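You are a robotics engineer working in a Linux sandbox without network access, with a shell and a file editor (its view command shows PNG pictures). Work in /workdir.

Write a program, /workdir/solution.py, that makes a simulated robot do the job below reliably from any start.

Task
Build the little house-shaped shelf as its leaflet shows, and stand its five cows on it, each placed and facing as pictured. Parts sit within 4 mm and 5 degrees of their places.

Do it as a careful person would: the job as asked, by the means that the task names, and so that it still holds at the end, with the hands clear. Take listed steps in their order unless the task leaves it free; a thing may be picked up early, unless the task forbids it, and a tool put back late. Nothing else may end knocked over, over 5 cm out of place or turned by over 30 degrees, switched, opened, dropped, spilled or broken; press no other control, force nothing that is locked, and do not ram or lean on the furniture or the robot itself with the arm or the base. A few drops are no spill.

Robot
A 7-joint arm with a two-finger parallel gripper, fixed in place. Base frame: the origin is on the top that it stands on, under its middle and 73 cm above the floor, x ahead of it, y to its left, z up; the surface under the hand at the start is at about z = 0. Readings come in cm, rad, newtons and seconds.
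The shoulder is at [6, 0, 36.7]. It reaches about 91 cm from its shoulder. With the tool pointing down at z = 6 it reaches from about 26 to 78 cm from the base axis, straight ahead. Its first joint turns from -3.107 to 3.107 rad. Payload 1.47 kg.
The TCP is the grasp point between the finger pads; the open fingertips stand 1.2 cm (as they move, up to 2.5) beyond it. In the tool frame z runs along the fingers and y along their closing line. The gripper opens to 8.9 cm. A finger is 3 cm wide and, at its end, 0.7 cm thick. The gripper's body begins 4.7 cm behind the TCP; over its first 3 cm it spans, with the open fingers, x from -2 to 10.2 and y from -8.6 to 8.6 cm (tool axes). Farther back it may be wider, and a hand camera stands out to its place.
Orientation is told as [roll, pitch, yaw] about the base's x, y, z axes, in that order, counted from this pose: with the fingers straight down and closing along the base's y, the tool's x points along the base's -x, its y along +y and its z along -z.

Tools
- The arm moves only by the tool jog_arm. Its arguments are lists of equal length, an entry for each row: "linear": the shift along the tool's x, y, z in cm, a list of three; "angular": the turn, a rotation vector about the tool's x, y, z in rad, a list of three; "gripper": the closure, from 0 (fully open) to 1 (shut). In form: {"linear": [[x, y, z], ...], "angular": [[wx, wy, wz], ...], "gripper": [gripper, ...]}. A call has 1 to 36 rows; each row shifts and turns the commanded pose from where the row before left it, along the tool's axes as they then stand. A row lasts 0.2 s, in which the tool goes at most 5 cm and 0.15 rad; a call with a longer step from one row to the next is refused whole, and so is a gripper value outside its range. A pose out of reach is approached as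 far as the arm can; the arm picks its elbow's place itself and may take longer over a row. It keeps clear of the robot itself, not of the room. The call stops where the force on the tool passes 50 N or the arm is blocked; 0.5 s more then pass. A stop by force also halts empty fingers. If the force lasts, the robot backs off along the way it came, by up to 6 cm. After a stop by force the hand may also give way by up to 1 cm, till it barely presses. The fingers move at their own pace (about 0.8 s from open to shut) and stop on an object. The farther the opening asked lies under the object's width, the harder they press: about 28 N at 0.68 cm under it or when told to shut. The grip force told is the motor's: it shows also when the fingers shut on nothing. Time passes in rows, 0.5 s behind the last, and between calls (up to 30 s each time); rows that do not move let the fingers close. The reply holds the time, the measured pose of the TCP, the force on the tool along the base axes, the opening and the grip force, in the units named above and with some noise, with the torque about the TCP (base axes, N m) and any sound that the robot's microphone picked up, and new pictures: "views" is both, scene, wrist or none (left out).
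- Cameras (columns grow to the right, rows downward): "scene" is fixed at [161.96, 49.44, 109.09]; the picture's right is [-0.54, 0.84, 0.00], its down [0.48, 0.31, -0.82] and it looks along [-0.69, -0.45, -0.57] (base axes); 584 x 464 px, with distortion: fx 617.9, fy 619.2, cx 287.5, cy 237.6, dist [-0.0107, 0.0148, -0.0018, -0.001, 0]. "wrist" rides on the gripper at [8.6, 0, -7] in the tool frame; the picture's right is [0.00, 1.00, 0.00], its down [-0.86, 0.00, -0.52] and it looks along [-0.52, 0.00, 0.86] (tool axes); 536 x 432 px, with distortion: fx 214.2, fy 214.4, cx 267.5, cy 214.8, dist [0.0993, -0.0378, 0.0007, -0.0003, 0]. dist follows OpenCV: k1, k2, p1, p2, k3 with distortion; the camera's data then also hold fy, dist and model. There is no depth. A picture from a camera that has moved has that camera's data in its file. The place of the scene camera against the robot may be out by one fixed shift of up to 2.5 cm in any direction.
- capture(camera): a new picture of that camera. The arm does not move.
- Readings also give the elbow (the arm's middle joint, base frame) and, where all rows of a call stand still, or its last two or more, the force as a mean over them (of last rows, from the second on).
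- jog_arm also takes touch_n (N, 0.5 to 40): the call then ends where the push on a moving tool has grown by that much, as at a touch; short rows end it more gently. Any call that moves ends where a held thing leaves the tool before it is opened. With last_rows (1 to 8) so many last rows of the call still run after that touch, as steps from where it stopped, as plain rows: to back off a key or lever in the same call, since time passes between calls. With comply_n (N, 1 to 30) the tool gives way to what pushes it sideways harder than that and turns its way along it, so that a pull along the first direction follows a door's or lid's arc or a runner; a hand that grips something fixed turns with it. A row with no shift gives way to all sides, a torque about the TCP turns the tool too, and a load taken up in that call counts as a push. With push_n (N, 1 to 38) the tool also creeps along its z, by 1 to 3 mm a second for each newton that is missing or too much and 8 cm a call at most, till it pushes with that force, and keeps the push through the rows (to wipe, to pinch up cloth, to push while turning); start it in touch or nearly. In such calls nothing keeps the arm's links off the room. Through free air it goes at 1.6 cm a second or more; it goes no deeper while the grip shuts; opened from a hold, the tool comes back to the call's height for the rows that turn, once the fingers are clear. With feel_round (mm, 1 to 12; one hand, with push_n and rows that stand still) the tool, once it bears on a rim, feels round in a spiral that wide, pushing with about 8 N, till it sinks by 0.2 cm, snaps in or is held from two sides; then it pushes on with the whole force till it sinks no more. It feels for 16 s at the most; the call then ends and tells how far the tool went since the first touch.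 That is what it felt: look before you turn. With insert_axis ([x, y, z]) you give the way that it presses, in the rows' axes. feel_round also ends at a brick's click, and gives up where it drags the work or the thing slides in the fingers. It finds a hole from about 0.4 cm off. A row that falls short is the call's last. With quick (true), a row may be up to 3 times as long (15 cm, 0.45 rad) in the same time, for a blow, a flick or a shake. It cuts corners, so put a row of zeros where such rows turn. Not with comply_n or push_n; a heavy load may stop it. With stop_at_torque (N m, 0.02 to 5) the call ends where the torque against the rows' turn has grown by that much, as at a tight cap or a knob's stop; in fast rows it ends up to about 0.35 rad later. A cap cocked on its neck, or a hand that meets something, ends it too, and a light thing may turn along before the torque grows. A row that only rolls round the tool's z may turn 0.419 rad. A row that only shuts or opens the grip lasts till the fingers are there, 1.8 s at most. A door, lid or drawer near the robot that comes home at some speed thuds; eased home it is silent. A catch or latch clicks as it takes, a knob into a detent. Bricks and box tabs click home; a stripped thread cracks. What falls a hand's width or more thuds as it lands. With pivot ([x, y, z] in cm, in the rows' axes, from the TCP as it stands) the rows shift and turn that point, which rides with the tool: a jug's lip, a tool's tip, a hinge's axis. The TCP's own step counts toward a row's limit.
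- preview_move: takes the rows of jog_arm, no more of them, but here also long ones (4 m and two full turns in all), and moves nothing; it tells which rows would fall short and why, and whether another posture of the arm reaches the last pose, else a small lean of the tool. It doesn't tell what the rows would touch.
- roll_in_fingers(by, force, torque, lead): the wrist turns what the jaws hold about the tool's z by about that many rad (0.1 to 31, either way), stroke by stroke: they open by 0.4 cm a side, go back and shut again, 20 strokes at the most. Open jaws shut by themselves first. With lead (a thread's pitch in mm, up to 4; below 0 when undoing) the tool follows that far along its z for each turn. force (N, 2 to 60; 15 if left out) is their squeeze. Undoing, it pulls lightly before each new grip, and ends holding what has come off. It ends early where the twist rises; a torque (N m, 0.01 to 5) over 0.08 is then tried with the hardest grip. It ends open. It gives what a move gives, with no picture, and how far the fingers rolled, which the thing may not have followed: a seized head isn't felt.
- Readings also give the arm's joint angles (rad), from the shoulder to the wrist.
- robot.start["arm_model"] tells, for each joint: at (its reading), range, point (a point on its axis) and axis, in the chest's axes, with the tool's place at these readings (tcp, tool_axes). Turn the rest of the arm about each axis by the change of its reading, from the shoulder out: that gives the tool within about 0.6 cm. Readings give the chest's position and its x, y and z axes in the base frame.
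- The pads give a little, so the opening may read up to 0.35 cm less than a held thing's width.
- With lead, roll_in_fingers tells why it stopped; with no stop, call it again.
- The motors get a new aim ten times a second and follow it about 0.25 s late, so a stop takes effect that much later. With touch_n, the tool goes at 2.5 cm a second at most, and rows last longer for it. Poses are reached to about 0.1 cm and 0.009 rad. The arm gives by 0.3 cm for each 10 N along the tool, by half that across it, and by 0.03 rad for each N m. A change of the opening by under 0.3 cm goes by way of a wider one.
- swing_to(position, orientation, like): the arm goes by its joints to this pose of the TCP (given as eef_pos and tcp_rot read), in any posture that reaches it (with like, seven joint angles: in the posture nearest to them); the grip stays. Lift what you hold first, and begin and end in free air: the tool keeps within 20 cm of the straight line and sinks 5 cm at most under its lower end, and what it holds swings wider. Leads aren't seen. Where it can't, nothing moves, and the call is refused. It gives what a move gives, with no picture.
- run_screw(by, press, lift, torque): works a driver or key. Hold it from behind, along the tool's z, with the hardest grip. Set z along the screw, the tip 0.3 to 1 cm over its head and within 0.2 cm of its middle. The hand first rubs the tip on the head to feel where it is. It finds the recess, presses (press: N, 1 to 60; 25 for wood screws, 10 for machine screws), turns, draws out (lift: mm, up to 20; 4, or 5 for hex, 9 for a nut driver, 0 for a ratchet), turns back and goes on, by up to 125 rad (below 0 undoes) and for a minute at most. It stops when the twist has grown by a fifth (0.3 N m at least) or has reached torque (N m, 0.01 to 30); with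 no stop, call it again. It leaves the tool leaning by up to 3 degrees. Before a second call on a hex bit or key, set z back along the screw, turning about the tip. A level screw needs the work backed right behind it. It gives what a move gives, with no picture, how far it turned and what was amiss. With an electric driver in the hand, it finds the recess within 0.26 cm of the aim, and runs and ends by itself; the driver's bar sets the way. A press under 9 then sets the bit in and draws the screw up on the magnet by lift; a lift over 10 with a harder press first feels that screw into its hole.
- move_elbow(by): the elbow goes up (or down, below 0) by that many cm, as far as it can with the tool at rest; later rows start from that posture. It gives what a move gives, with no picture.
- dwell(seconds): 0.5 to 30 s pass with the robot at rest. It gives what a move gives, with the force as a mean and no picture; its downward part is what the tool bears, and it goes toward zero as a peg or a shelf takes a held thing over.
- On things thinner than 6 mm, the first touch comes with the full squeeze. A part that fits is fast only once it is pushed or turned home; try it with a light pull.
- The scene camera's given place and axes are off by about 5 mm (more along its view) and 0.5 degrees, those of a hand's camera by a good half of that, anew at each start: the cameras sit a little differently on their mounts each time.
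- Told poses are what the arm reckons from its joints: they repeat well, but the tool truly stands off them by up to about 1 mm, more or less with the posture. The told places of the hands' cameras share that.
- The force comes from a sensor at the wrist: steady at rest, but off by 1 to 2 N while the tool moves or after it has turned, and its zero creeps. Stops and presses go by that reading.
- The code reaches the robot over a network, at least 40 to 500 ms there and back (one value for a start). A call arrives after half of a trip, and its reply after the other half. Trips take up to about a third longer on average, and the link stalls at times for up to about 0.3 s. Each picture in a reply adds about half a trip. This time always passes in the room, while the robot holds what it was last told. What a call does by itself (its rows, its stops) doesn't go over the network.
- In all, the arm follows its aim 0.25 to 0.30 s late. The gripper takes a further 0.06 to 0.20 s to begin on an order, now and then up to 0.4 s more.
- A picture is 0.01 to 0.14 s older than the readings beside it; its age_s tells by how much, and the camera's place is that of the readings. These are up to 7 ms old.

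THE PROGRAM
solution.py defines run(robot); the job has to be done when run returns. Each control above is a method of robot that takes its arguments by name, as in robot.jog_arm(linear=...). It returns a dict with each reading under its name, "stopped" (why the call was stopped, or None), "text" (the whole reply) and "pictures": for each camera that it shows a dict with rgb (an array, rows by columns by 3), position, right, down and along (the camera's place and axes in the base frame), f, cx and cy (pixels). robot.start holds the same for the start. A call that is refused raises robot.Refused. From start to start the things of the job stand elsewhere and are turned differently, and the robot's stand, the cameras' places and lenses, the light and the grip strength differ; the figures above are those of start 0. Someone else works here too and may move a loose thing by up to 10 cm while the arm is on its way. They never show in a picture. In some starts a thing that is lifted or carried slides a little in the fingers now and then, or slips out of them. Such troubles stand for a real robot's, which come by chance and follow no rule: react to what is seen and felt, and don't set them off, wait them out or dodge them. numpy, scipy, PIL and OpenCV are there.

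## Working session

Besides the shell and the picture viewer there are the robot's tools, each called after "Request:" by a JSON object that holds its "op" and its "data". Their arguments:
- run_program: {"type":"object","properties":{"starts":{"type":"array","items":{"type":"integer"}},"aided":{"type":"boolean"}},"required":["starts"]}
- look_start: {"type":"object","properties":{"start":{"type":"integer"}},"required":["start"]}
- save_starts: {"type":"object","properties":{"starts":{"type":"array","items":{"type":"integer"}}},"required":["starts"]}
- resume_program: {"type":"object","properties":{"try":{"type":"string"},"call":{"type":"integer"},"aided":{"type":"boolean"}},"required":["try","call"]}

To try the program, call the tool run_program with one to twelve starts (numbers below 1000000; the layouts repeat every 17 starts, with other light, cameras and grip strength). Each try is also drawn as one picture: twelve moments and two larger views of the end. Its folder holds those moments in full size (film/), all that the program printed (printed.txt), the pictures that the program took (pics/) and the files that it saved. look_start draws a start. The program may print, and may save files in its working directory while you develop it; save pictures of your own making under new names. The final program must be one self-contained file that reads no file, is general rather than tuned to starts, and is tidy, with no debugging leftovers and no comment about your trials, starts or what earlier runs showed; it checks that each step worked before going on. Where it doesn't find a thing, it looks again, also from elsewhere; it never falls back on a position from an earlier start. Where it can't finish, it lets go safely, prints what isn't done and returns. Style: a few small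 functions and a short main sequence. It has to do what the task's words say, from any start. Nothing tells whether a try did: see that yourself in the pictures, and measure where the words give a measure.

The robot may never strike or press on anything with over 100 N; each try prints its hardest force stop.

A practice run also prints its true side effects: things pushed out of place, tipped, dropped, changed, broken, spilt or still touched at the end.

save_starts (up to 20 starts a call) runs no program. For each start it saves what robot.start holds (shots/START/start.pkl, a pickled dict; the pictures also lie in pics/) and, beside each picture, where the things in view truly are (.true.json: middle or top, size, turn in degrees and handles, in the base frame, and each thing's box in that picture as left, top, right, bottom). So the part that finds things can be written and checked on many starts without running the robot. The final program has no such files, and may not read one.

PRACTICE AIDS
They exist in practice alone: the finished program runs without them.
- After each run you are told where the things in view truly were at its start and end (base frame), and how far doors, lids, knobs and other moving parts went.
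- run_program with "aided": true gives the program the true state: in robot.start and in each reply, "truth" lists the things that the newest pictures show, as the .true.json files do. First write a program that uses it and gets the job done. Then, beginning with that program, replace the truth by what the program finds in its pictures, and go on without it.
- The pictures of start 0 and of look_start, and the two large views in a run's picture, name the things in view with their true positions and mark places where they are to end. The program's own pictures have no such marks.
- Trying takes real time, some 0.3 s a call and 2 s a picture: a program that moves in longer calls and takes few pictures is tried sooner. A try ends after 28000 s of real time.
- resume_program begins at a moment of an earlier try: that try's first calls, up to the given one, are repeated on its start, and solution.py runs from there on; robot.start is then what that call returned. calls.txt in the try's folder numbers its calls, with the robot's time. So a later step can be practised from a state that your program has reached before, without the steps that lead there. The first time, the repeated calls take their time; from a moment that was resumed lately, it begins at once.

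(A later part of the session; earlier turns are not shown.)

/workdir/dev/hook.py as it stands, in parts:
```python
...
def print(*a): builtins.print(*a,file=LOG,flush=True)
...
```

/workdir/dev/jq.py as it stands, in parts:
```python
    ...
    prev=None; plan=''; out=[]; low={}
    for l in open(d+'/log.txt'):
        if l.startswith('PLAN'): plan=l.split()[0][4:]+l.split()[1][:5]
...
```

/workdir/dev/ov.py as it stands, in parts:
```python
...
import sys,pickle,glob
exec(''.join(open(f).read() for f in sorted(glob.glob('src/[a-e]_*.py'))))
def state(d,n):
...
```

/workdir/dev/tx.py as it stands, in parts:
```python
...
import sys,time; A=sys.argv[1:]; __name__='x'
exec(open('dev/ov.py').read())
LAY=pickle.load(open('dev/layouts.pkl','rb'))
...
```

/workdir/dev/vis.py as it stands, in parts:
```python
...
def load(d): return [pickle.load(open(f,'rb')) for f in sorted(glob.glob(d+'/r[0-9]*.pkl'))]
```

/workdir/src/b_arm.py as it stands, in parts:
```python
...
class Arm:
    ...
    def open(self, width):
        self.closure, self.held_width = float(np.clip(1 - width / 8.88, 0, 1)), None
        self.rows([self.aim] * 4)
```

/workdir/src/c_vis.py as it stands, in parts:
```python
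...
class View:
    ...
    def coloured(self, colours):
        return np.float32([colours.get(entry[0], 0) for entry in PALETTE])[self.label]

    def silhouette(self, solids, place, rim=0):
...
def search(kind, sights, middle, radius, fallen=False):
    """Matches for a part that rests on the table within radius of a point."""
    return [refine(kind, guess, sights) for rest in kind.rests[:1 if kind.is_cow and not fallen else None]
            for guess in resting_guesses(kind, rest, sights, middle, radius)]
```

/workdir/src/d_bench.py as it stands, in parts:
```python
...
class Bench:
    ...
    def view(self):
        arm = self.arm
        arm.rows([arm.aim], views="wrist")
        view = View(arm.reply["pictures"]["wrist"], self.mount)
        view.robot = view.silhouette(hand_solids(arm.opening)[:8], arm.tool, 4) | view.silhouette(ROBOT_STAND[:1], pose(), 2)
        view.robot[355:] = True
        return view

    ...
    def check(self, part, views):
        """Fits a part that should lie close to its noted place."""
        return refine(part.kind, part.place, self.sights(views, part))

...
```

View /workdir/v/a.png

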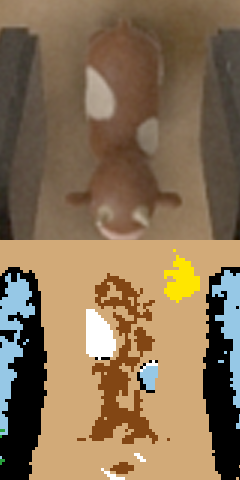

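```bash
cd /workdir; cat > dev/tc2.py <<'E'
# collects hover pictures of cows
import sys,re; __name__='x'; exec(open('dev/ov.py').read())
D=[]
for d in sorted(glob.glob('runs/0[12][0-9]_*')):
    if d[5:8]<'016': continue
    seen=set()
    for n,c in re.findall(r'check#(\d+) (brown|white|black|pink|yellow)',open(d+'/log.txt').read()):
        b,r=state(d,n); p=[p for p in b.parts if p.kind.name.startswith(c)][0]; key=(c,*p.place[:2,3].round(-1))
        T=[t for t in r.get('truth',[]) if c in t['name'] and 'cow' in t['name']]
        if key in seen or not T or norm(T[0]['centre'][:2]-p.place[:2,3])>.6: continue
        seen.add(key); D.append((d,n,b.parts.index(p)))
pickle.dump(D,open('/tmp/hover.pkl','wb')); print(len(D))
E
python dev/tc2.py; cat > dev/tc3.py <<'E'
import sys,re; A=sys.argv[1:]; __name__='x'; exec(open('dev/ov.py').read().replace("open(f).read() for","open(f).read().replace('        self.label =','        self.tone,self.wood=tone-wood,wood; self.label =') for"))
f2=lambda v,n=2:' '.join(('%5.*f'%(n,x)).replace('0.','.') for x in v); Q={}
for d,n,i in pickle.load(open('/tmp/hover.pkl','rb')):
    b,r=state(d,n); b.arm.rows=lambda *a,**k:None; v=b.view(); p=b.parts[i]; m=b.check(p,[v]); c=p.kind.name[:5]; Q.setdefault(c,[]).append(m.quality)
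    S=np.uint8(v.silhouette(p.kind.solids,m.place)); inn=(cv2.erode(S,None,iterations=2)>0)&~v.robot; out=(cv2.dilate(S,None,iterations=7)>cv2.dilate(S,None,iterations=3))&~v.robot
    own=v.coloured(p.kind.colours)
    if c in A or m.quality<.55: print(c,d[5:].replace('_start','s')+':'+n,'q%.2f'%m.quality,'own %.2f out %.2f'%(own[inn].mean(),(own[out]>0).mean()),'|',f2(np.median(v.tone[inn],axis=0)),'|',f2(np.median(v.tone[out],axis=0)),'|',f2(v.wood))
for c,q in Q.items(): print(c,len(q),f2(np.percentile(q,[0,10,25,50])))
E
python dev/tc3.py brown
```

```text
256
black 016s17:131 q0.35 own 0.62 out 0.51 | -.16 -.14 -1.43 | -.23 -.13 -.12 |  .19  .24  4.93
white 016s17:310 q0.15 own 0.46 out 0.00 | -.05 -.14 -.09 |  .02  .03  .08 |  .15  .29  4.83
brown 016s17:361 q0.77 own 0.87 out 0.00 |  .23  .07 -.99 |  .00  .05 -.78 |  .19  .31  4.42
brown 016s17:379 q0.87 own 0.77 out 0.00 |  .25  .02 -.63 |  .02 -.00 -.06 |  .15  .29  5.01
brown 016s17:402 q0.31 own 0.05 out 0.14 | -.28 -.24 -.41 | -.28 -.22 -.40 |  .18  .24  4.82
white 016s17:471 q0.51 own 0.17 out 0.84 | -.31 -.27 -.32 | -.32 -.27 -.30 |  .20  .26  4.80
black 016s18:114 q0.22 own 0.56 out 0.55 | -.18 -.17 -1.01 | -.33 -.14 -.39 |  .21  .20  4.90
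pink  016s18:144 q0.46 own 0.86 out 0.00 |  .09 -.16 -.54 | -.39 -.16  .07 |  .23  .20  4.72
brown 016s19:89 q0.31 own 0.59 out 0.00 |  .22  .16 -.83 | -.04  .07 -.17 |  .29  .23  4.43
pink  016s19:137 q0.53 own 0.94 out 0.10 |  .16 -.24 -.12 |  .02 -.04  .04 |  .20  .30  4.69
pink  016s19:183 q0.00 own 0.00 out 0.00 | -.54  .05 -1.01 | -.53  .03 -.98 |  .22  .27  4.74
brown 016s19:433 q0.77 own 0.76 out 0.00 |  .26  .02 -.64 |  .04  .01 -.05 |  .19  .30  4.73
brown 016s19:456 q0.00 own 0.11 out 0.02 | -.24 -.22 -.30 | -.25 -.23 -.29 |  .22  .25  4.75
white 016s19:502 q0.33 own 0.20 out 0.68 | -.29 -.23 -.24 | -.29 -.23 -.23 |  .25  .25  4.64
brown 016s20:478 q0.95 own 0.93 out 0.00 |  .31  .11 -.76 |  .04  .03 -.26 |  .20  .30  4.96
brown 016s20:496 q0.88 own 0.77 out 0.00 |  .26  .04 -.69 |  .02 -.00 -.09 |  .21  .29  5.09
brown 016s20:518 q0.07 own 0.12 out 0.02 | -.24 -.24 -.37 | -.25 -.24 -.36 |  .21  .26  4.84
brown 016s21:578 q0.81 own 0.81 out 0.00 |  .26  .04 -.66 |  .02 -.00 -.12 |  .17  .28  5.30
brown 016s21:600 q0.32 own 0.10 out 0.03 | -.24 -.24 -.28 | -.25 -.24 -.25 |  .19  .26  5.03
white 016s21:769 q0.37 own 0.31 out 0.80 | -.29 -.27 -.25 | -.29 -.26 -.23 |  .23  .27  5.03
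black 016s23:126 q0.44 own 0.75 out 0.14 | -.16 -.09 -1.57 | -.43 -.10 -.08 |  .22  .27  4.81
pink  016s23:169 q0.38 own 0.77 out 0.00 |  .10 -.13 -.51 | -.45 -.12  .03 |  .25  .28  4.69
brown 016s23:574 q0.68 own 0.78 out 0.00 |  .21  .08 -.75 | -.01  .05 -.24 |  .24  .33  4.59
brown 016s23:596 q0.03 own 0.08 out 0.04 | -.25 -.24 -.34 | -.26 -.24 -.34 |  .21  .30  4.76
white 016s23:662 q0.49 own 0.21 out 0.72 | -.29 -.24 -.25 | -.29 -.24 -.24 |  .23  .30  4.65
pink  016s24:151 q0.45 own 0.82 out 0.00 |  .08 -.14 -.48 | -.43 -.12 -.01 |  .32  .33  4.83
black 016s25:127 q0.14 own 0.31 out 0.10 | -.22 -.10 -1.60 | -.47 -.11 -.18 |  .27  .22  4.79
pink  016s25:154 q0.53 own 0.81 out 0.00 |  .11 -.14 -.60 | -.42 -.14 -.06 |  .25  .25  4.70
black 016s26:141 q0.46 own 0.56 out 0.22 | -.19 -.13 -1.50 | -.48 -.12 -.03 |  .27  .27  4.79
pink  016s26:187 q0.40 own 0.79 out 0.00 |  .09 -.14 -.57 | -.48 -.13 -.03 |  .27  .27  4.81
brown 018s18:380 q0.83 own 0.85 out 0.00 |  .28  .07 -.95 |  .06  .06 -.23 |  .14  .22  5.04
brown 018s18:398 q0.81 own 0.76 out 0.00 |  .24  .01 -.58 |  .04  .03 -.06 |  .16  .23  4.95
brown 018s24:386 q0.84 own 0.87 out 0.19 |  .22  .09 -.67 | -.04 -.01 -.12 |  .30  .36  4.64
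brown 018s24:404 q0.82 own 0.83 out 0.00 |  .27  .05 -.73 |  .04  .03 -.25 |  .27  .38  5.19
brown 018s24:448 q0.69 own 0.72 out 0.00 |  .25  .05 -.61 | -.00  .00 -.15 |  .30  .40  5.10
brown 018s24:468 q0.86 own 0.66 out 0.25 |  .20 -.01 -.58 | -.05 -.11  .35 |  .28  .37  4.89
brown 018s24:527 q0.73 own 0.79 out 0.00 |  .26  .09 -1.04 |  .06  .05 -.36 |  .26  .37  4.97
brown 018s24:545 q0.85 own 0.84 out 0.00 |  .28  .05 -.70 |  .05  .04 -.21 |  .26  .37  5.19
brown 018s26:411 q0.91 own 0.89 out 0.00 |  .26  .10 -.76 |  .01  .02 -.27 |  .24  .30  4.77
brown 018s26:427 q0.89 own 0.86 out 0.00 |  .27  .08 -.71 |  .02  .04 -.19 |  .22  .29  5.01
pink  018s27:293 q0.54 own 0.81 out 0.03 |  .08 -.18 -.24 | -.03  .05 -.19 |  .30  .27  4.85
pink  018s27:319 q0.43 own 0.73 out 0.01 |  .09 -.16 -.46 | -.01  .07 -.46 |  .30  .26  4.96
brown 018s27:559 q0.52 own 0.77 out 0.00 |  .20  .06 -.70 | -.04 -.00 -.36 |  .32  .35  4.64
brown 018s27:583 q0.67 own 0.81 out 0.00 |  .24  .03 -.98 | -.57 -.08 -.68 |  .22  .32  5.05
brown 018s27:601 q0.83 own 0.79 out 0.00 |  .25  .03 -.69 |  .02  .02 -.14 |  .24  .32  5.14
brown 018s29:520 q0.91 own 0.85 out 0.00 |  .28  .06 -.75 |  .03  .02 -.21 |  .20  .35  5.02
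brown 018s29:543 q0.74 own 0.82 out 0.00 |  .25  .03 -.95 | -.58 -.08 -.67 |  .18  .33  4.96
brown 018s29:560 q0.81 own 0.80 out 0.00 |  .27  .05 -.72 |  .03  .02 -.17 |  .20  .34  5.03
brown 018s30:129 q0.41 own 0.62 out 0.00 |  .18  .09 -.78 | -.02  .06 -.44 |  .24  .23  4.81
brown 018s31:394 q0.76 own 0.80 out 0.00 |  .29  .05 -.71 |  .02 -.04  .14 |  .21  .35  4.90
black 018s32:157 q0.00 own 0.00 out 0.00 | -.50  .05 -.83 | -.50  .05 -.83 |  .16  .26  5.10
brown 018s32:410 q0.80 own 0.79 out 0.00 |  .21  .10 -1.00 | -.01  .07 -.68 |  .22  .25  4.87
white 018s34:309 q0.29 own 0.60 out 0.00 | -.09 -.18  .10 |  .02  .03  .01 |  .24  .38  4.70
brown 018s34:367 q0.52 own 0.76 out 0.00 |  .23  .11 -1.04 | -.00  .07 -.81 |  .29  .38  4.49
brown 018s34:385 q0.80 own 0.76 out 0.00 |  .24  .01 -.61 |  .00  .00 -.06 |  .24  .38  4.95
brown 019s35:338 q0.85 own 0.83 out 0.00 |  .26  .05 -.86 |  .03  .03 -.25 |  .19  .29  4.98
brown 019s35:361 q0.84 own 0.76 out 0.00 |  .25  .02 -.67 |  .01  .01 -.06 |  .19  .28  4.99
brown 019s36:117 q0.15 own 0.48 out 0.00 |  .23  .20 -1.09 | -.04  .06 -.17 |  .30  .33  4.61
brown 019s36:410 q0.81 own 0.76 out 0.00 |  .26  .02 -.64 |  .02  .01 -.04 |  .24  .41  4.89
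white 019s36:440 q0.33 own 0.48 out 0.00 | -.12 -.10 -.16 |  .01  .08 -.59 |  .29  .36  4.56
brown 019s37:694 q0.93 own 0.92 out 0.00 |  .31  .11 -.80 |  .04  .02 -.26 |  .27  .34  4.87
brown 019s37:722 q0.86 own 0.76 out 0.00 |  .25  .03 -.71 |  .02  .01 -.14 |  .27  .34  4.96
brown 019s38:387 q0.80 own 0.82 out 0.00 |  .25  .02 -.70 |  .05  .03 -.23 |  .21  .31  5.02
brown 019s39:373 q0.74 own 0.77 out 0.00 |  .20  .07 -.79 | -.04 -.01 -.21 |  .26  .30  4.55
brown 019s40:393 q0.78 own 0.82 out 0.00 |  .21  .07 -.79 | -.01  .06 -.27 |  .25  .24  4.58
white 019s42:245 q0.42 own 0.65 out 0.52 | -.11 -.16 -.03 | -.07 -.11  .37 |  .25  .28  4.88
brown 019s42:455 q0.84 own 0.67 out 0.00 |  .17  .04 -.56 | -.03  .00 -.30 |  .31  .31  4.64
brown 019s42:508 q0.75 own 0.69 out 0.02 |  .20 -.02 -.30 | -.02 -.06 -.31 |  .28  .33  4.45
brown 019s42:533 q0.78 own 0.76 out 0.00 |  .23  .02 -.64 |  .00 -.03 -.04 |  .25  .32  5.20
brown 019s44:331 q0.54 own 0.58 out 0.00 |  .16  .06 -.71 | -.08  .00 -.37 |  .31  .28  4.69
brown 019s45:378 q0.70 own 0.84 out 0.00 |  .22  .09 -.98 | -.02  .04 -.52 |  .30  .40  4.62
brown 019s45:405 q0.75 own 0.82 out 0.00 |  .28  .07 -.72 |  .04  .03 -.12 |  .22  .37  5.14
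pink  019s46:256 q0.00 own 0.00 out 0.00 | -.55 -.02 -.66 | -.54 -.02 -.66 |  .22  .33  4.90
brown 019s46:488 q0.88 own 0.84 out 0.00 |  .26  .04 -.72 |  .03  .03 -.21 |  .15  .27  5.25
brown 019s47:146 q0.41 own 0.55 out 0.00 |  .18  .10 -.82 | -.03  .07 -.45 |  .27  .26  4.93
brown 019s50:399 q0.21 own 0.45 out 0.00 |  .17  .10 -.80 | -.05  .05 -.42 |  .34  .35  4.58
black 68  .00  .58  .74  .84
pink  65  .00  .49  .73  .84
white 39  .15  .37  .70  .89
brown 52  .00  .31  .64  .78
yello 32  .63  .72  .80  .84
```

View /workdir/runs/019_start44/film.png

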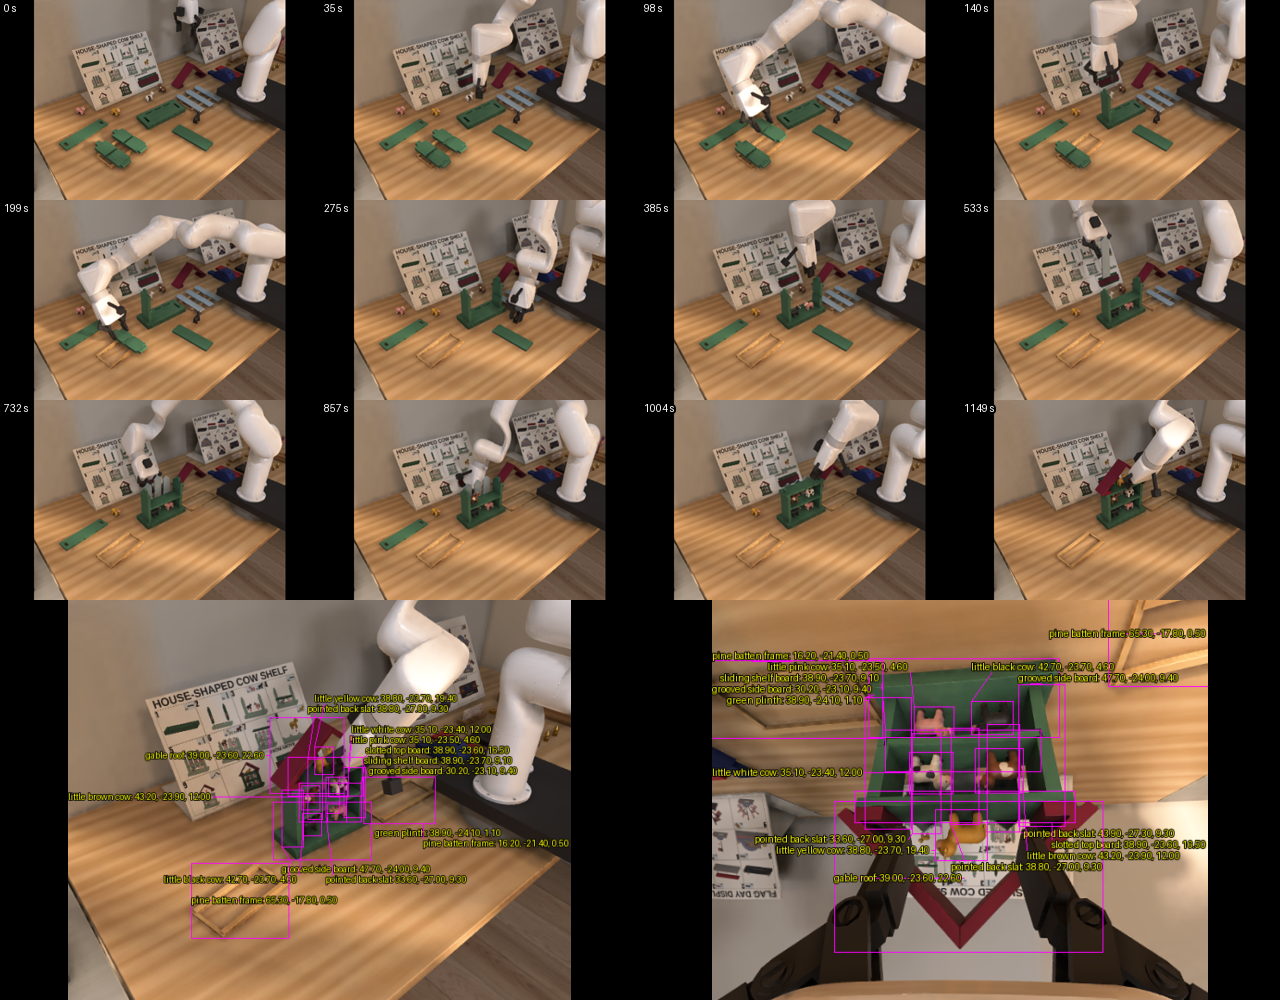

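```bash
cd /workdir; cat > dev/cw2.py <<'E'
# cow placements: believed position at the end of the push, verify, truth
import sys,re,numpy as np
R={}
for d in sys.argv[1:]:
    for blk in open(d+'/log.txt').read().split('\nPLAN')[1:]:
        h=blk.split('\n')[0]
        if 'cow' not in h or 'home' not in h: continue
        c=h.split()[1]; v=re.search(r'verify.*?\((.*?)\)\((.*?)\)',blk); p=re.search(r'push.*?\((.*?)\)',blk); t=re.findall(r'TRUE little %s cow \((.*?)\) (\S+)'%c,blk)
        if v and p: R.setdefault(c,[]).append((d[-2:],np.array(p[1].split()[:2]+v[1].split()[:2]+v[2].split()[2:]+(t[-1][0].split()[:2]+[t[-1][1]] if t else ['nan']*3),float)))
f2=lambda v,n=2:' '.join(('%5.*f'%(n,x)).replace('0.',' .') for x in v)
print('       push xy     verify xy yaw     true xy yaw')
for c,r in R.items():
    a=np.array([x[1] for x in r]); print(c[:5],len(a),'mean',f2(np.nanmean(a,0)),'| sd',f2(np.nanstd(a,0)),'| sd(ver-push)',f2((a[:,2:4]-a[:,:2]).std(0)),'yaw',a[:,4].min(),a[:,4].max())
E
python dev/cw2.py runs/018_* runs/019_*
```

```text
       push xy     verify xy yaw     true xy yaw
black 23 mean   .02   .02   .09 - .10   .33 -3.89 - .54   .91 | sd   .05   .07   .08   .09  1.36   .09   .09  1.18 | sd(ver-push)   .07   .10 yaw -2.7 2.2
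pink 22 mean - .03   .02 - .07   .04 - .17  3.87 - .45  1.09 | sd   .06   .07   .08   .09   .79   .09   .10   .95 | sd(ver-push)   .06   .07 yaw -1.9 1.0
brown 21 mean - .04   .03   .02 - .13   .21 -3.95 - .56   .81 | sd   .05   .04   .10   .12  1.27   .11   .21  1.26 | sd(ver-push)   .08   .12 yaw -2.3 2.6
white 17 mean - .01   .03 - .06 - .02 - .82  3.92 - .43   .00 | sd   .05   .04   .09   .08  1.91   .10   .10  2.22 | sd(ver-push)   .10   .08 yaw -3.9 2.4
yello 17 mean - .02 - .00   .01 - .03   .25   .05 - .47   .06 | sd   .02   .02   .08   .07   .38   .13   .09   .42 | sd(ver-push)   .07   .07 yaw -0.5 0.8
```

```bash
cd /workdir && wc -l src/*.py && cat src/e_skill.py
```

```text
  283 src/a_geom.py
  110 src/b_arm.py
  230 src/c_vis.py
  308 src/d_bench.py
  184 src/d_plan.py
  346 src/e_skill.py
 1461 total
# ---------------------------------------------------------------- handling

def approach(bench, part, grasp, opening):
    """Goes to just over the part and makes sure that it is still there. Returns the shift from the grasp up to there."""
    planned, tool = part.place, part.place @ grasp.tool
    under = part.points[norm(part.points[:, :2] - tool[:2, 3], axis=1) < 6]
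    hover = way_out(tool, under[:, 2].max() + 1.5 - hand_at(part, grasp)[:, 2].min())
    bench.travel(hover @ tool, opening)
    view = bench.view()
    bench.notice_changes(view)
    part.astray = not bench.find(part, [view], planned[:3, 3], 12) or not near(planned, part.place, 1, 10)
    if part.astray:
        raise Mishap(f"the {part.kind.name} is not where it was")
    return hover


def grip(bench, part, grasp, hover):
    """Comes in from the side of the shift hover and shuts the fingers on the part."""
    arm, tool = bench.arm, part.place @ grasp.tool
    arm.go(hover @ tool)
    part.astray, bench.escape = True, hover
    if arm.line(tool, 0.4, touch_n=6) and not near(arm.tool, tool, 0.3, 2):
        raise Setback(f"the fingers met something beside the {part.kind.name}")
    arm.open(0)
    if abs(arm.opening - grasp.width) > 0.5 + grasp.doubt:
        raise Setback(f"the {part.kind.name} is not properly between the fingers")
    if not part.kind.is_cow:
        part.place = bench.check(part, [bench.view()]).place
    bench.held, bench.grasp, bench.in_hand, arm.held_width = part, grasp, inv(arm.tool) @ part.place, arm.opening


def pick(bench, part, grasp):
    grip(bench, part, grasp, approach(bench, part, grasp, grasp.width + PLAY_AT_PICKING))
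    bench.arm.go(up(3, bench.arm.aim), 0.6)


def refit_hold(bench, view, sideways):
    """Two fits of the held part: nearly as it last sat, and as it may have slid between the pads."""
    kind, place, pads = bench.held.kind, bench.arm.tool @ bench.in_hand, bench.arm.tool @ pose(z=1.4)
    sights = bench.sights([view], bench.held)

    def fit(slip, give, pivot, spans):
        return refine(kind, pads @ slip @ inv(pads) @ place, sights, (give, sideways, give, sideways / 8, pivot, sideways / 8), pads, spans)

    still = fit(pose(), 0.1 if kind is SIDE else 0.01, 0.03 if kind in (SIDE, SLAT) else 0.0005, (3, 2, 2))
    slid = fit(pose(), 0.1, 0.03, (6, 4, 2, 2))
    for x, z in ((0, 0), (0.6, 0.6), (-0.6, 0.6)):
        if slid.quality < 0.82:
            slid = best([slid] + [fit(pose(x, 0, z, pitch=pitch), 0.3, 0.1, (6, 4, 2, 2)) for pitch in range(-25, 26, 5)])
    return still, slid


def straighten(bench, slat):
    """Nearly shuts the fingers around the tip of a leaning slat, so that it stands up again."""
    for tool in (bench.plinth.place @ pose(*slat.home[:2, 3], 17.3 + fingertip(1), turn) @ DOWN for turn in (0, 180)):
        if bench.can_reach([tool], 3.2, bench.heights(1, bench.house()))[0] and all(
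                room(tool, 3.2, member.points) > 0.2 for member in bench.house()):
            bench.travel(up(2, tool), 3.2)
            bench.arm.line(tool, 0.3, touch_n=5)
            for width in (2.4, 1.6, 0.9, 1.6, 3.2):
                bench.arm.open(width)
            return bench.arm.go(up(3, tool))


def let_go(bench, away):
    """Opens the fingers a little and takes them off the part by the given shift."""
    arm, part = bench.arm, bench.held
    part.place, bench.held = arm.tool @ bench.in_hand, None
    arm.open(max(bench.grasp.width, arm.held_width or 0) + PLAY_AT_RELEASE)
    arm.go(away @ arm.aim, 0.5)


def park(bench, place):
    """Puts the held part down."""
    arm, part, tool = bench.arm, bench.held, place @ bench.grasp.tool
    bench.travel(up(4, tool))
    arm.line(tool, 0.25, touch_n=5)
    let_go(bench, way_out(tool, 5))
    part.place = place
    part.astray = not bench.find(part, [bench.view()], place[:3, 3], 8) or not near(place, part.place, 1.5, 20)


def way_off(bench, fit):
    """The shift that takes the opened fingers off a mounted part."""
    return pose(*bench.plinth.place[:3, :3] @ SLOT.lead_in) if fit is SLOT else pose(z=4.5)


class Fitting:
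    """Takes the held part to its home on the plinth."""

    def __init__(self, bench, step, home):
        self.bench, self.arm, self.part, self.grasp = bench, bench.arm, bench.held, bench.grasp
        self.fit, self.home, self.rest = step.fit, home, step.homes[0] if step.kind.is_cow else home
        lead = apply(inv(self.fit.axes) @ home, self.part.kind.skin)[:, 2]
        self.tip = np.r_[self.part.kind.skin[lead < lead.min() + 0.05].mean(axis=0), 1]

    @property
    def axes(self):
        """The fit's axes, at the place where the part's tip is to end."""
        return self.bench.plinth.place @ pose(*(self.home @ self.tip)[:3]) @ self.fit.axes

    @property
    def position(self):
        """Where the part's tip is in those axes."""
        return (inv(self.axes) @ self.arm.tool @ self.bench.in_hand @ self.tip)[:3]

    def shift(self, way):
        return pose(*self.axes[:3, :3] @ way)

    def tool_for(self, position):
        return self.shift(position) @ self.bench.plinth.place @ self.home @ inv(self.bench.in_hand)

    def look(self):
        """Follows the house. Tells whether that worked, and the part still sits in the fingers as it did."""
        bench, view = self.bench, self.bench.view()
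        if not self.part.kind.is_cow:
            still, slid = refit_hold(bench, view, 0.015)
            if slid.quality > still.quality + 0.15:
                return False
            bench.in_hand = inv(self.arm.tool) @ still.place
        return bench.follow_plinth([view])

    def measure(self):
        """Measures how a board sits in the fingers. This is done in front of the house, where it stands out from the table."""
        bench = self.bench
        stations = [pose(*bench.plinth.place[:3, :3] @ (x, y, 0)) @ self.tool_for((0, 0, self.fit.depth + 2))
                    for y, x in product((-10, -6, 0), (0, 5, -5))]
        bench.travel_over(stations[self.arm.solve(stations)[1].argmax()])
        view = bench.view()
        still, slid = refit_hold(bench, view, 0.08)
        match = slid if slid.quality > still.quality + 0.08 else still
        if match.quality < SURE / 2:
            raise Setback(f"the {self.part.kind.name} has shifted too far in the fingers")
        bench.in_hand = inv(self.arm.tool) @ match.place
        bench.follow_plinth([view])
        if room_in_house(bench, self.home @ inv(bench.in_hand), self.grasp.width) < self.fit.room - 0.25:
            raise Mishap(f"as the {self.part.kind.name} now sits in the fingers, the hand does not fit into the house")

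    def carry(self):
        """Takes the part to just before its opening."""
        bench, is_cow = self.bench, self.part.kind.is_cow
        for last in (False, False, True):
            if not is_cow:
                self.measure()
            bench.travel_over(self.tool_for(self.fit.lead_in))
            steady = self.look()
            if bench.plinth.astray:
                raise Mishap("the plinth is not where it was")
            if steady or last:
                goal = self.tool_for(self.fit.lead_in)
                self.arm.go(up(max(0, self.arm.aim[2, 3] - goal[2, 3]), goal))
                self.arm.go(goal)
                bench.escape = self.shift((0, 0, self.fit.depth + 1))
                self.arm.go(self.tool_for((0, 0, self.fit.depth + 1)), touch_n=10)
                if is_cow or self.look() or last:
                    return

    def steer(self, position):
        """Brings the tip to a position, making up for what the arm falls short."""
        self.arm.go(self.tool_for(position), 0.3)
        for _ in range(3):
            if norm((position - self.position)[:2]) > 0.025:
                self.arm.go(self.shift(0.6 * (position - self.position)) @ self.arm.aim)

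    def push(self, height, pace, force=4):
        """Goes straight in, down to that height or a touch."""
        self.arm.line(self.shift((0, 0, min(0, height - self.position[2]))) @ self.arm.aim, pace, touch_n=force)

    def is_caught(self):
        return self.position[2] < self.fit.caught + 0.35

    def slip(self, way):
        """Notes that the part sits otherwise in the fingers, by a shift in the fit's axes."""
        self.bench.in_hand = inv(self.arm.tool) @ self.shift(way) @ self.arm.tool @ self.bench.in_hand

    def enter(self):
        """Pushes the part some way in. Tells whether it went without meeting a rim, turning or taking the house along.

        A touch on the rim tells how far a slat's foot is from the camera, which a picture tells badly.
        """
        house = self.bench.plinth.place
        self.push(self.fit.caught, 0.06)
        if self.is_caught():
            return self.part.kind in (SIDE, SLAT) or self.look() and near(house, self.bench.plinth.place, 0.28, 1.5)
        miss, ray = self.fit.depth - self.position[2], self.position - apply(inv(self.axes) @ self.arm.tool, [HAND_CAMERA])[0]
        if self.part.kind is SLAT:
            self.slip(ray / ray[2] * (miss - np.clip(miss, -0.1, 0.04)))
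        return False

    def withdraw(self):
        """Draws the part clear of the house, and tells whether it still sits in the fingers as it did."""
        for _ in range(3):
            self.arm.go(self.shift((0, 0, self.fit.depth + 0.8 - self.position[2])) @ self.arm.aim, 0.3)
            steady = self.look()
            if self.position[2] > self.fit.depth + 0.4:
                return steady
        let_go(self.bench, pose(z=4))
        raise Setback(f"the {self.part.kind.name} is stuck")

    def engage(self):
        """Tries spot after spot till the part goes in. Dragging it over the rim would take the plinth along."""
        for n in range(self.fit.tries):
            spot = self.fit.aim + pose(yaw=137.5 * n)[:2, 0] * self.fit.stride * max(0, n - 1) ** 0.5
            self.steer(np.r_[spot, self.fit.depth + (0.25 if n else 0.4)])
            if self.enter():
                return
            if not self.withdraw():
                self.carry()
        raise Setback(f"the {self.part.kind.name} does not go in")

    def slide(self):
        """Slides the shelf half in on the floor of its grooves, which holds the side boards upright.

        Then one finger of the loosened grip pushes it home, so that it cannot bind.
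        """
        self.arm.line(up(-0.3, self.arm.aim), 0.03, touch_n=4)
        self.arm.go(up(-0.08, self.arm.aim))
        self.push(2.2, 0.1, 10)
        self.arm.open(self.grasp.width + PLAY_AT_RELEASE)
        self.slip((0, 0, PLAY_AT_RELEASE / 2))
        self.bench.follow_plinth([self.bench.view()])
        self.push(0, 0.1)

    def verify(self, tolerance):
        """Measures where the part has come to rest. If it is off, the next move sets it right."""
        bench, part = self.bench, self.part
        views = bench.look_at_house(self.home[:3, 3], 14, (160, 0), (200, -30))
        bench.follow_plinth(views)
        left = (inv(self.axes) @ part.place @ self.tip)[2] if self.fit is GROOVES else 0
        part.place = self.shift((0, 0, left)) @ bench.plinth.place @ self.rest
        match = bench.inspect(part, views)
        if match.quality < SURE * 0.6 and match.in_view > 0.15:
            raise Mishap(f"the {part.kind.name} did not stay where it was put")
        part.place, part.astray = match.place, False
        bench.is_home(part, tolerance)

    def finish(self, tolerance):
        """Takes the part the rest of the way, lets go and looks at how it sits."""
        if not self.is_caught():
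            self.engage()
        if self.fit is GROOVES:
            self.slide()
        else:
            self.push(-0.1, 0.1)
        self.bench.escape = way_off(self.bench, self.fit)
        let_go(self.bench, self.bench.escape)
        self.verify(tolerance)


def mount(bench, step, move):
    pick(bench, move.part, move.grasp)
    fitting = Fitting(bench, step, move.goal)
    fitting.carry()
    fitting.finish(0.27)


def correct(bench, step, move):
    """Takes a part again that is nearly in its place, and sets it right."""
    hover = way_off(bench, step.fit)
    bench.travel(hover @ move.part.place @ move.grasp.tool, move.grasp.width + 1.5 * PLAY_AT_RELEASE)
    grip(bench, move.part, move.grasp, hover)
    fitting = Fitting(bench, step, move.goal)
    if step.fit is not GROOVES:
        bench.arm.go(up(0.3, bench.arm.aim))
        fitting.steer((0, 0, fitting.position[2]))
    fitting.finish(0.35)


def put_aside(bench, _, move):
    pick(bench, move.part, move.grasp)
    park(bench, move.goal)


def drag(bench, _, move):
    """Presses the shut fingertips lightly on a part and draws it along the table."""
    arm, part, hover = bench.arm, move.part, approach(bench, move.part, move.grasp, 6)
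    arm.open(0)
    part.astray, bench.escape = True, hover
    if not arm.line(up(-2.2, part.place @ move.grasp.tool), 0.1, touch_n=4):
        raise Setback(f"the fingers missed the {part.kind.name}")
    arm.go(up(-0.15, arm.aim))
    arm.line(pose(*(move.goal - part.place)[:2, 3]) @ arm.aim, 0.2, touch_n=12)
    arm.go(hover @ arm.aim, 0.5)


# ---------------------------------------------------------------- the job

def free_hand(bench):
    """After a setback: puts down what the fingers still hold, or else opens them, and backs off."""
    arm, part = bench.arm, bench.held
    holding = part is not None and arm.opening > 0.3
    arm.open(0 if holding else arm.opening + PLAY_AT_RELEASE * (arm.closure == 1))
    arm.line(bench.escape @ arm.aim, 0.4)
    bench.escape = pose()
    if holding and arm.opening > 0.3:
        arm.held_width = arm.opening
        move = parking_move(bench, part, [bench.grasp], parking_places(bench, part)) or tipping_move(bench, part, [bench.grasp])
        park(bench, move.goal if move else part.place)
    elif part:
        part.place, bench.held = pose(*(arm.tool @ bench.in_hand)[:2, 3]) @ part.kind.rests[0], None


def build(bench):
    """Works on the first step that is not done, till a last look finds them all done or one of them resists."""
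    failed, shaken, attempts = Counter(), False, []
    while attempts.count(len(bench.undone())) < 12:
        move = None
        attempts.append(len(bench.undone()))
        try:
            if shaken:
                free_hand(bench)
            if shaken or len(bench.undone()) < 6 or any(part.astray for part in bench.parts):
                for slat in bench.take_stock():
                    straighten(bench, slat)
            if not bench.undone():
                return
            shaken, move = False, plan(bench, bench.undone()[0], failed)
            move.action(bench, bench.undone()[0], move)
        except (Setback, bench.arm.robot.Refused) as trouble:
            print("Setback:", trouble)
            failed[move and move.grasp] += 0.4 if isinstance(trouble, Mishap) else 1
            shaken = True


def leave_safely(bench):
    """Ends with an empty hand, clear of the parts. What cannot be put aside is lowered till it rests."""
    arm = bench.arm
    with suppress(Setback, arm.robot.Refused):
        free_hand(bench)
    if bench.held:
        arm.held_width = None
        arm.line(up(-arm.aim[2, 3], arm.aim), 0.3, touch_n=5)
        arm.open(arm.opening + PLAY_AT_PICKING)
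        arm.line(up(8, arm.aim), 0.5)


def run(robot):
    bench = Bench(robot)
    try:
        survey(bench)
        build(bench)
    except (Setback, robot.Refused) as trouble:
        print("Setback:", trouble)
    leave_safely(bench)
    for step in bench.undone():
        print(f"Not done: the {step.kind.name} is not in its place.")
```

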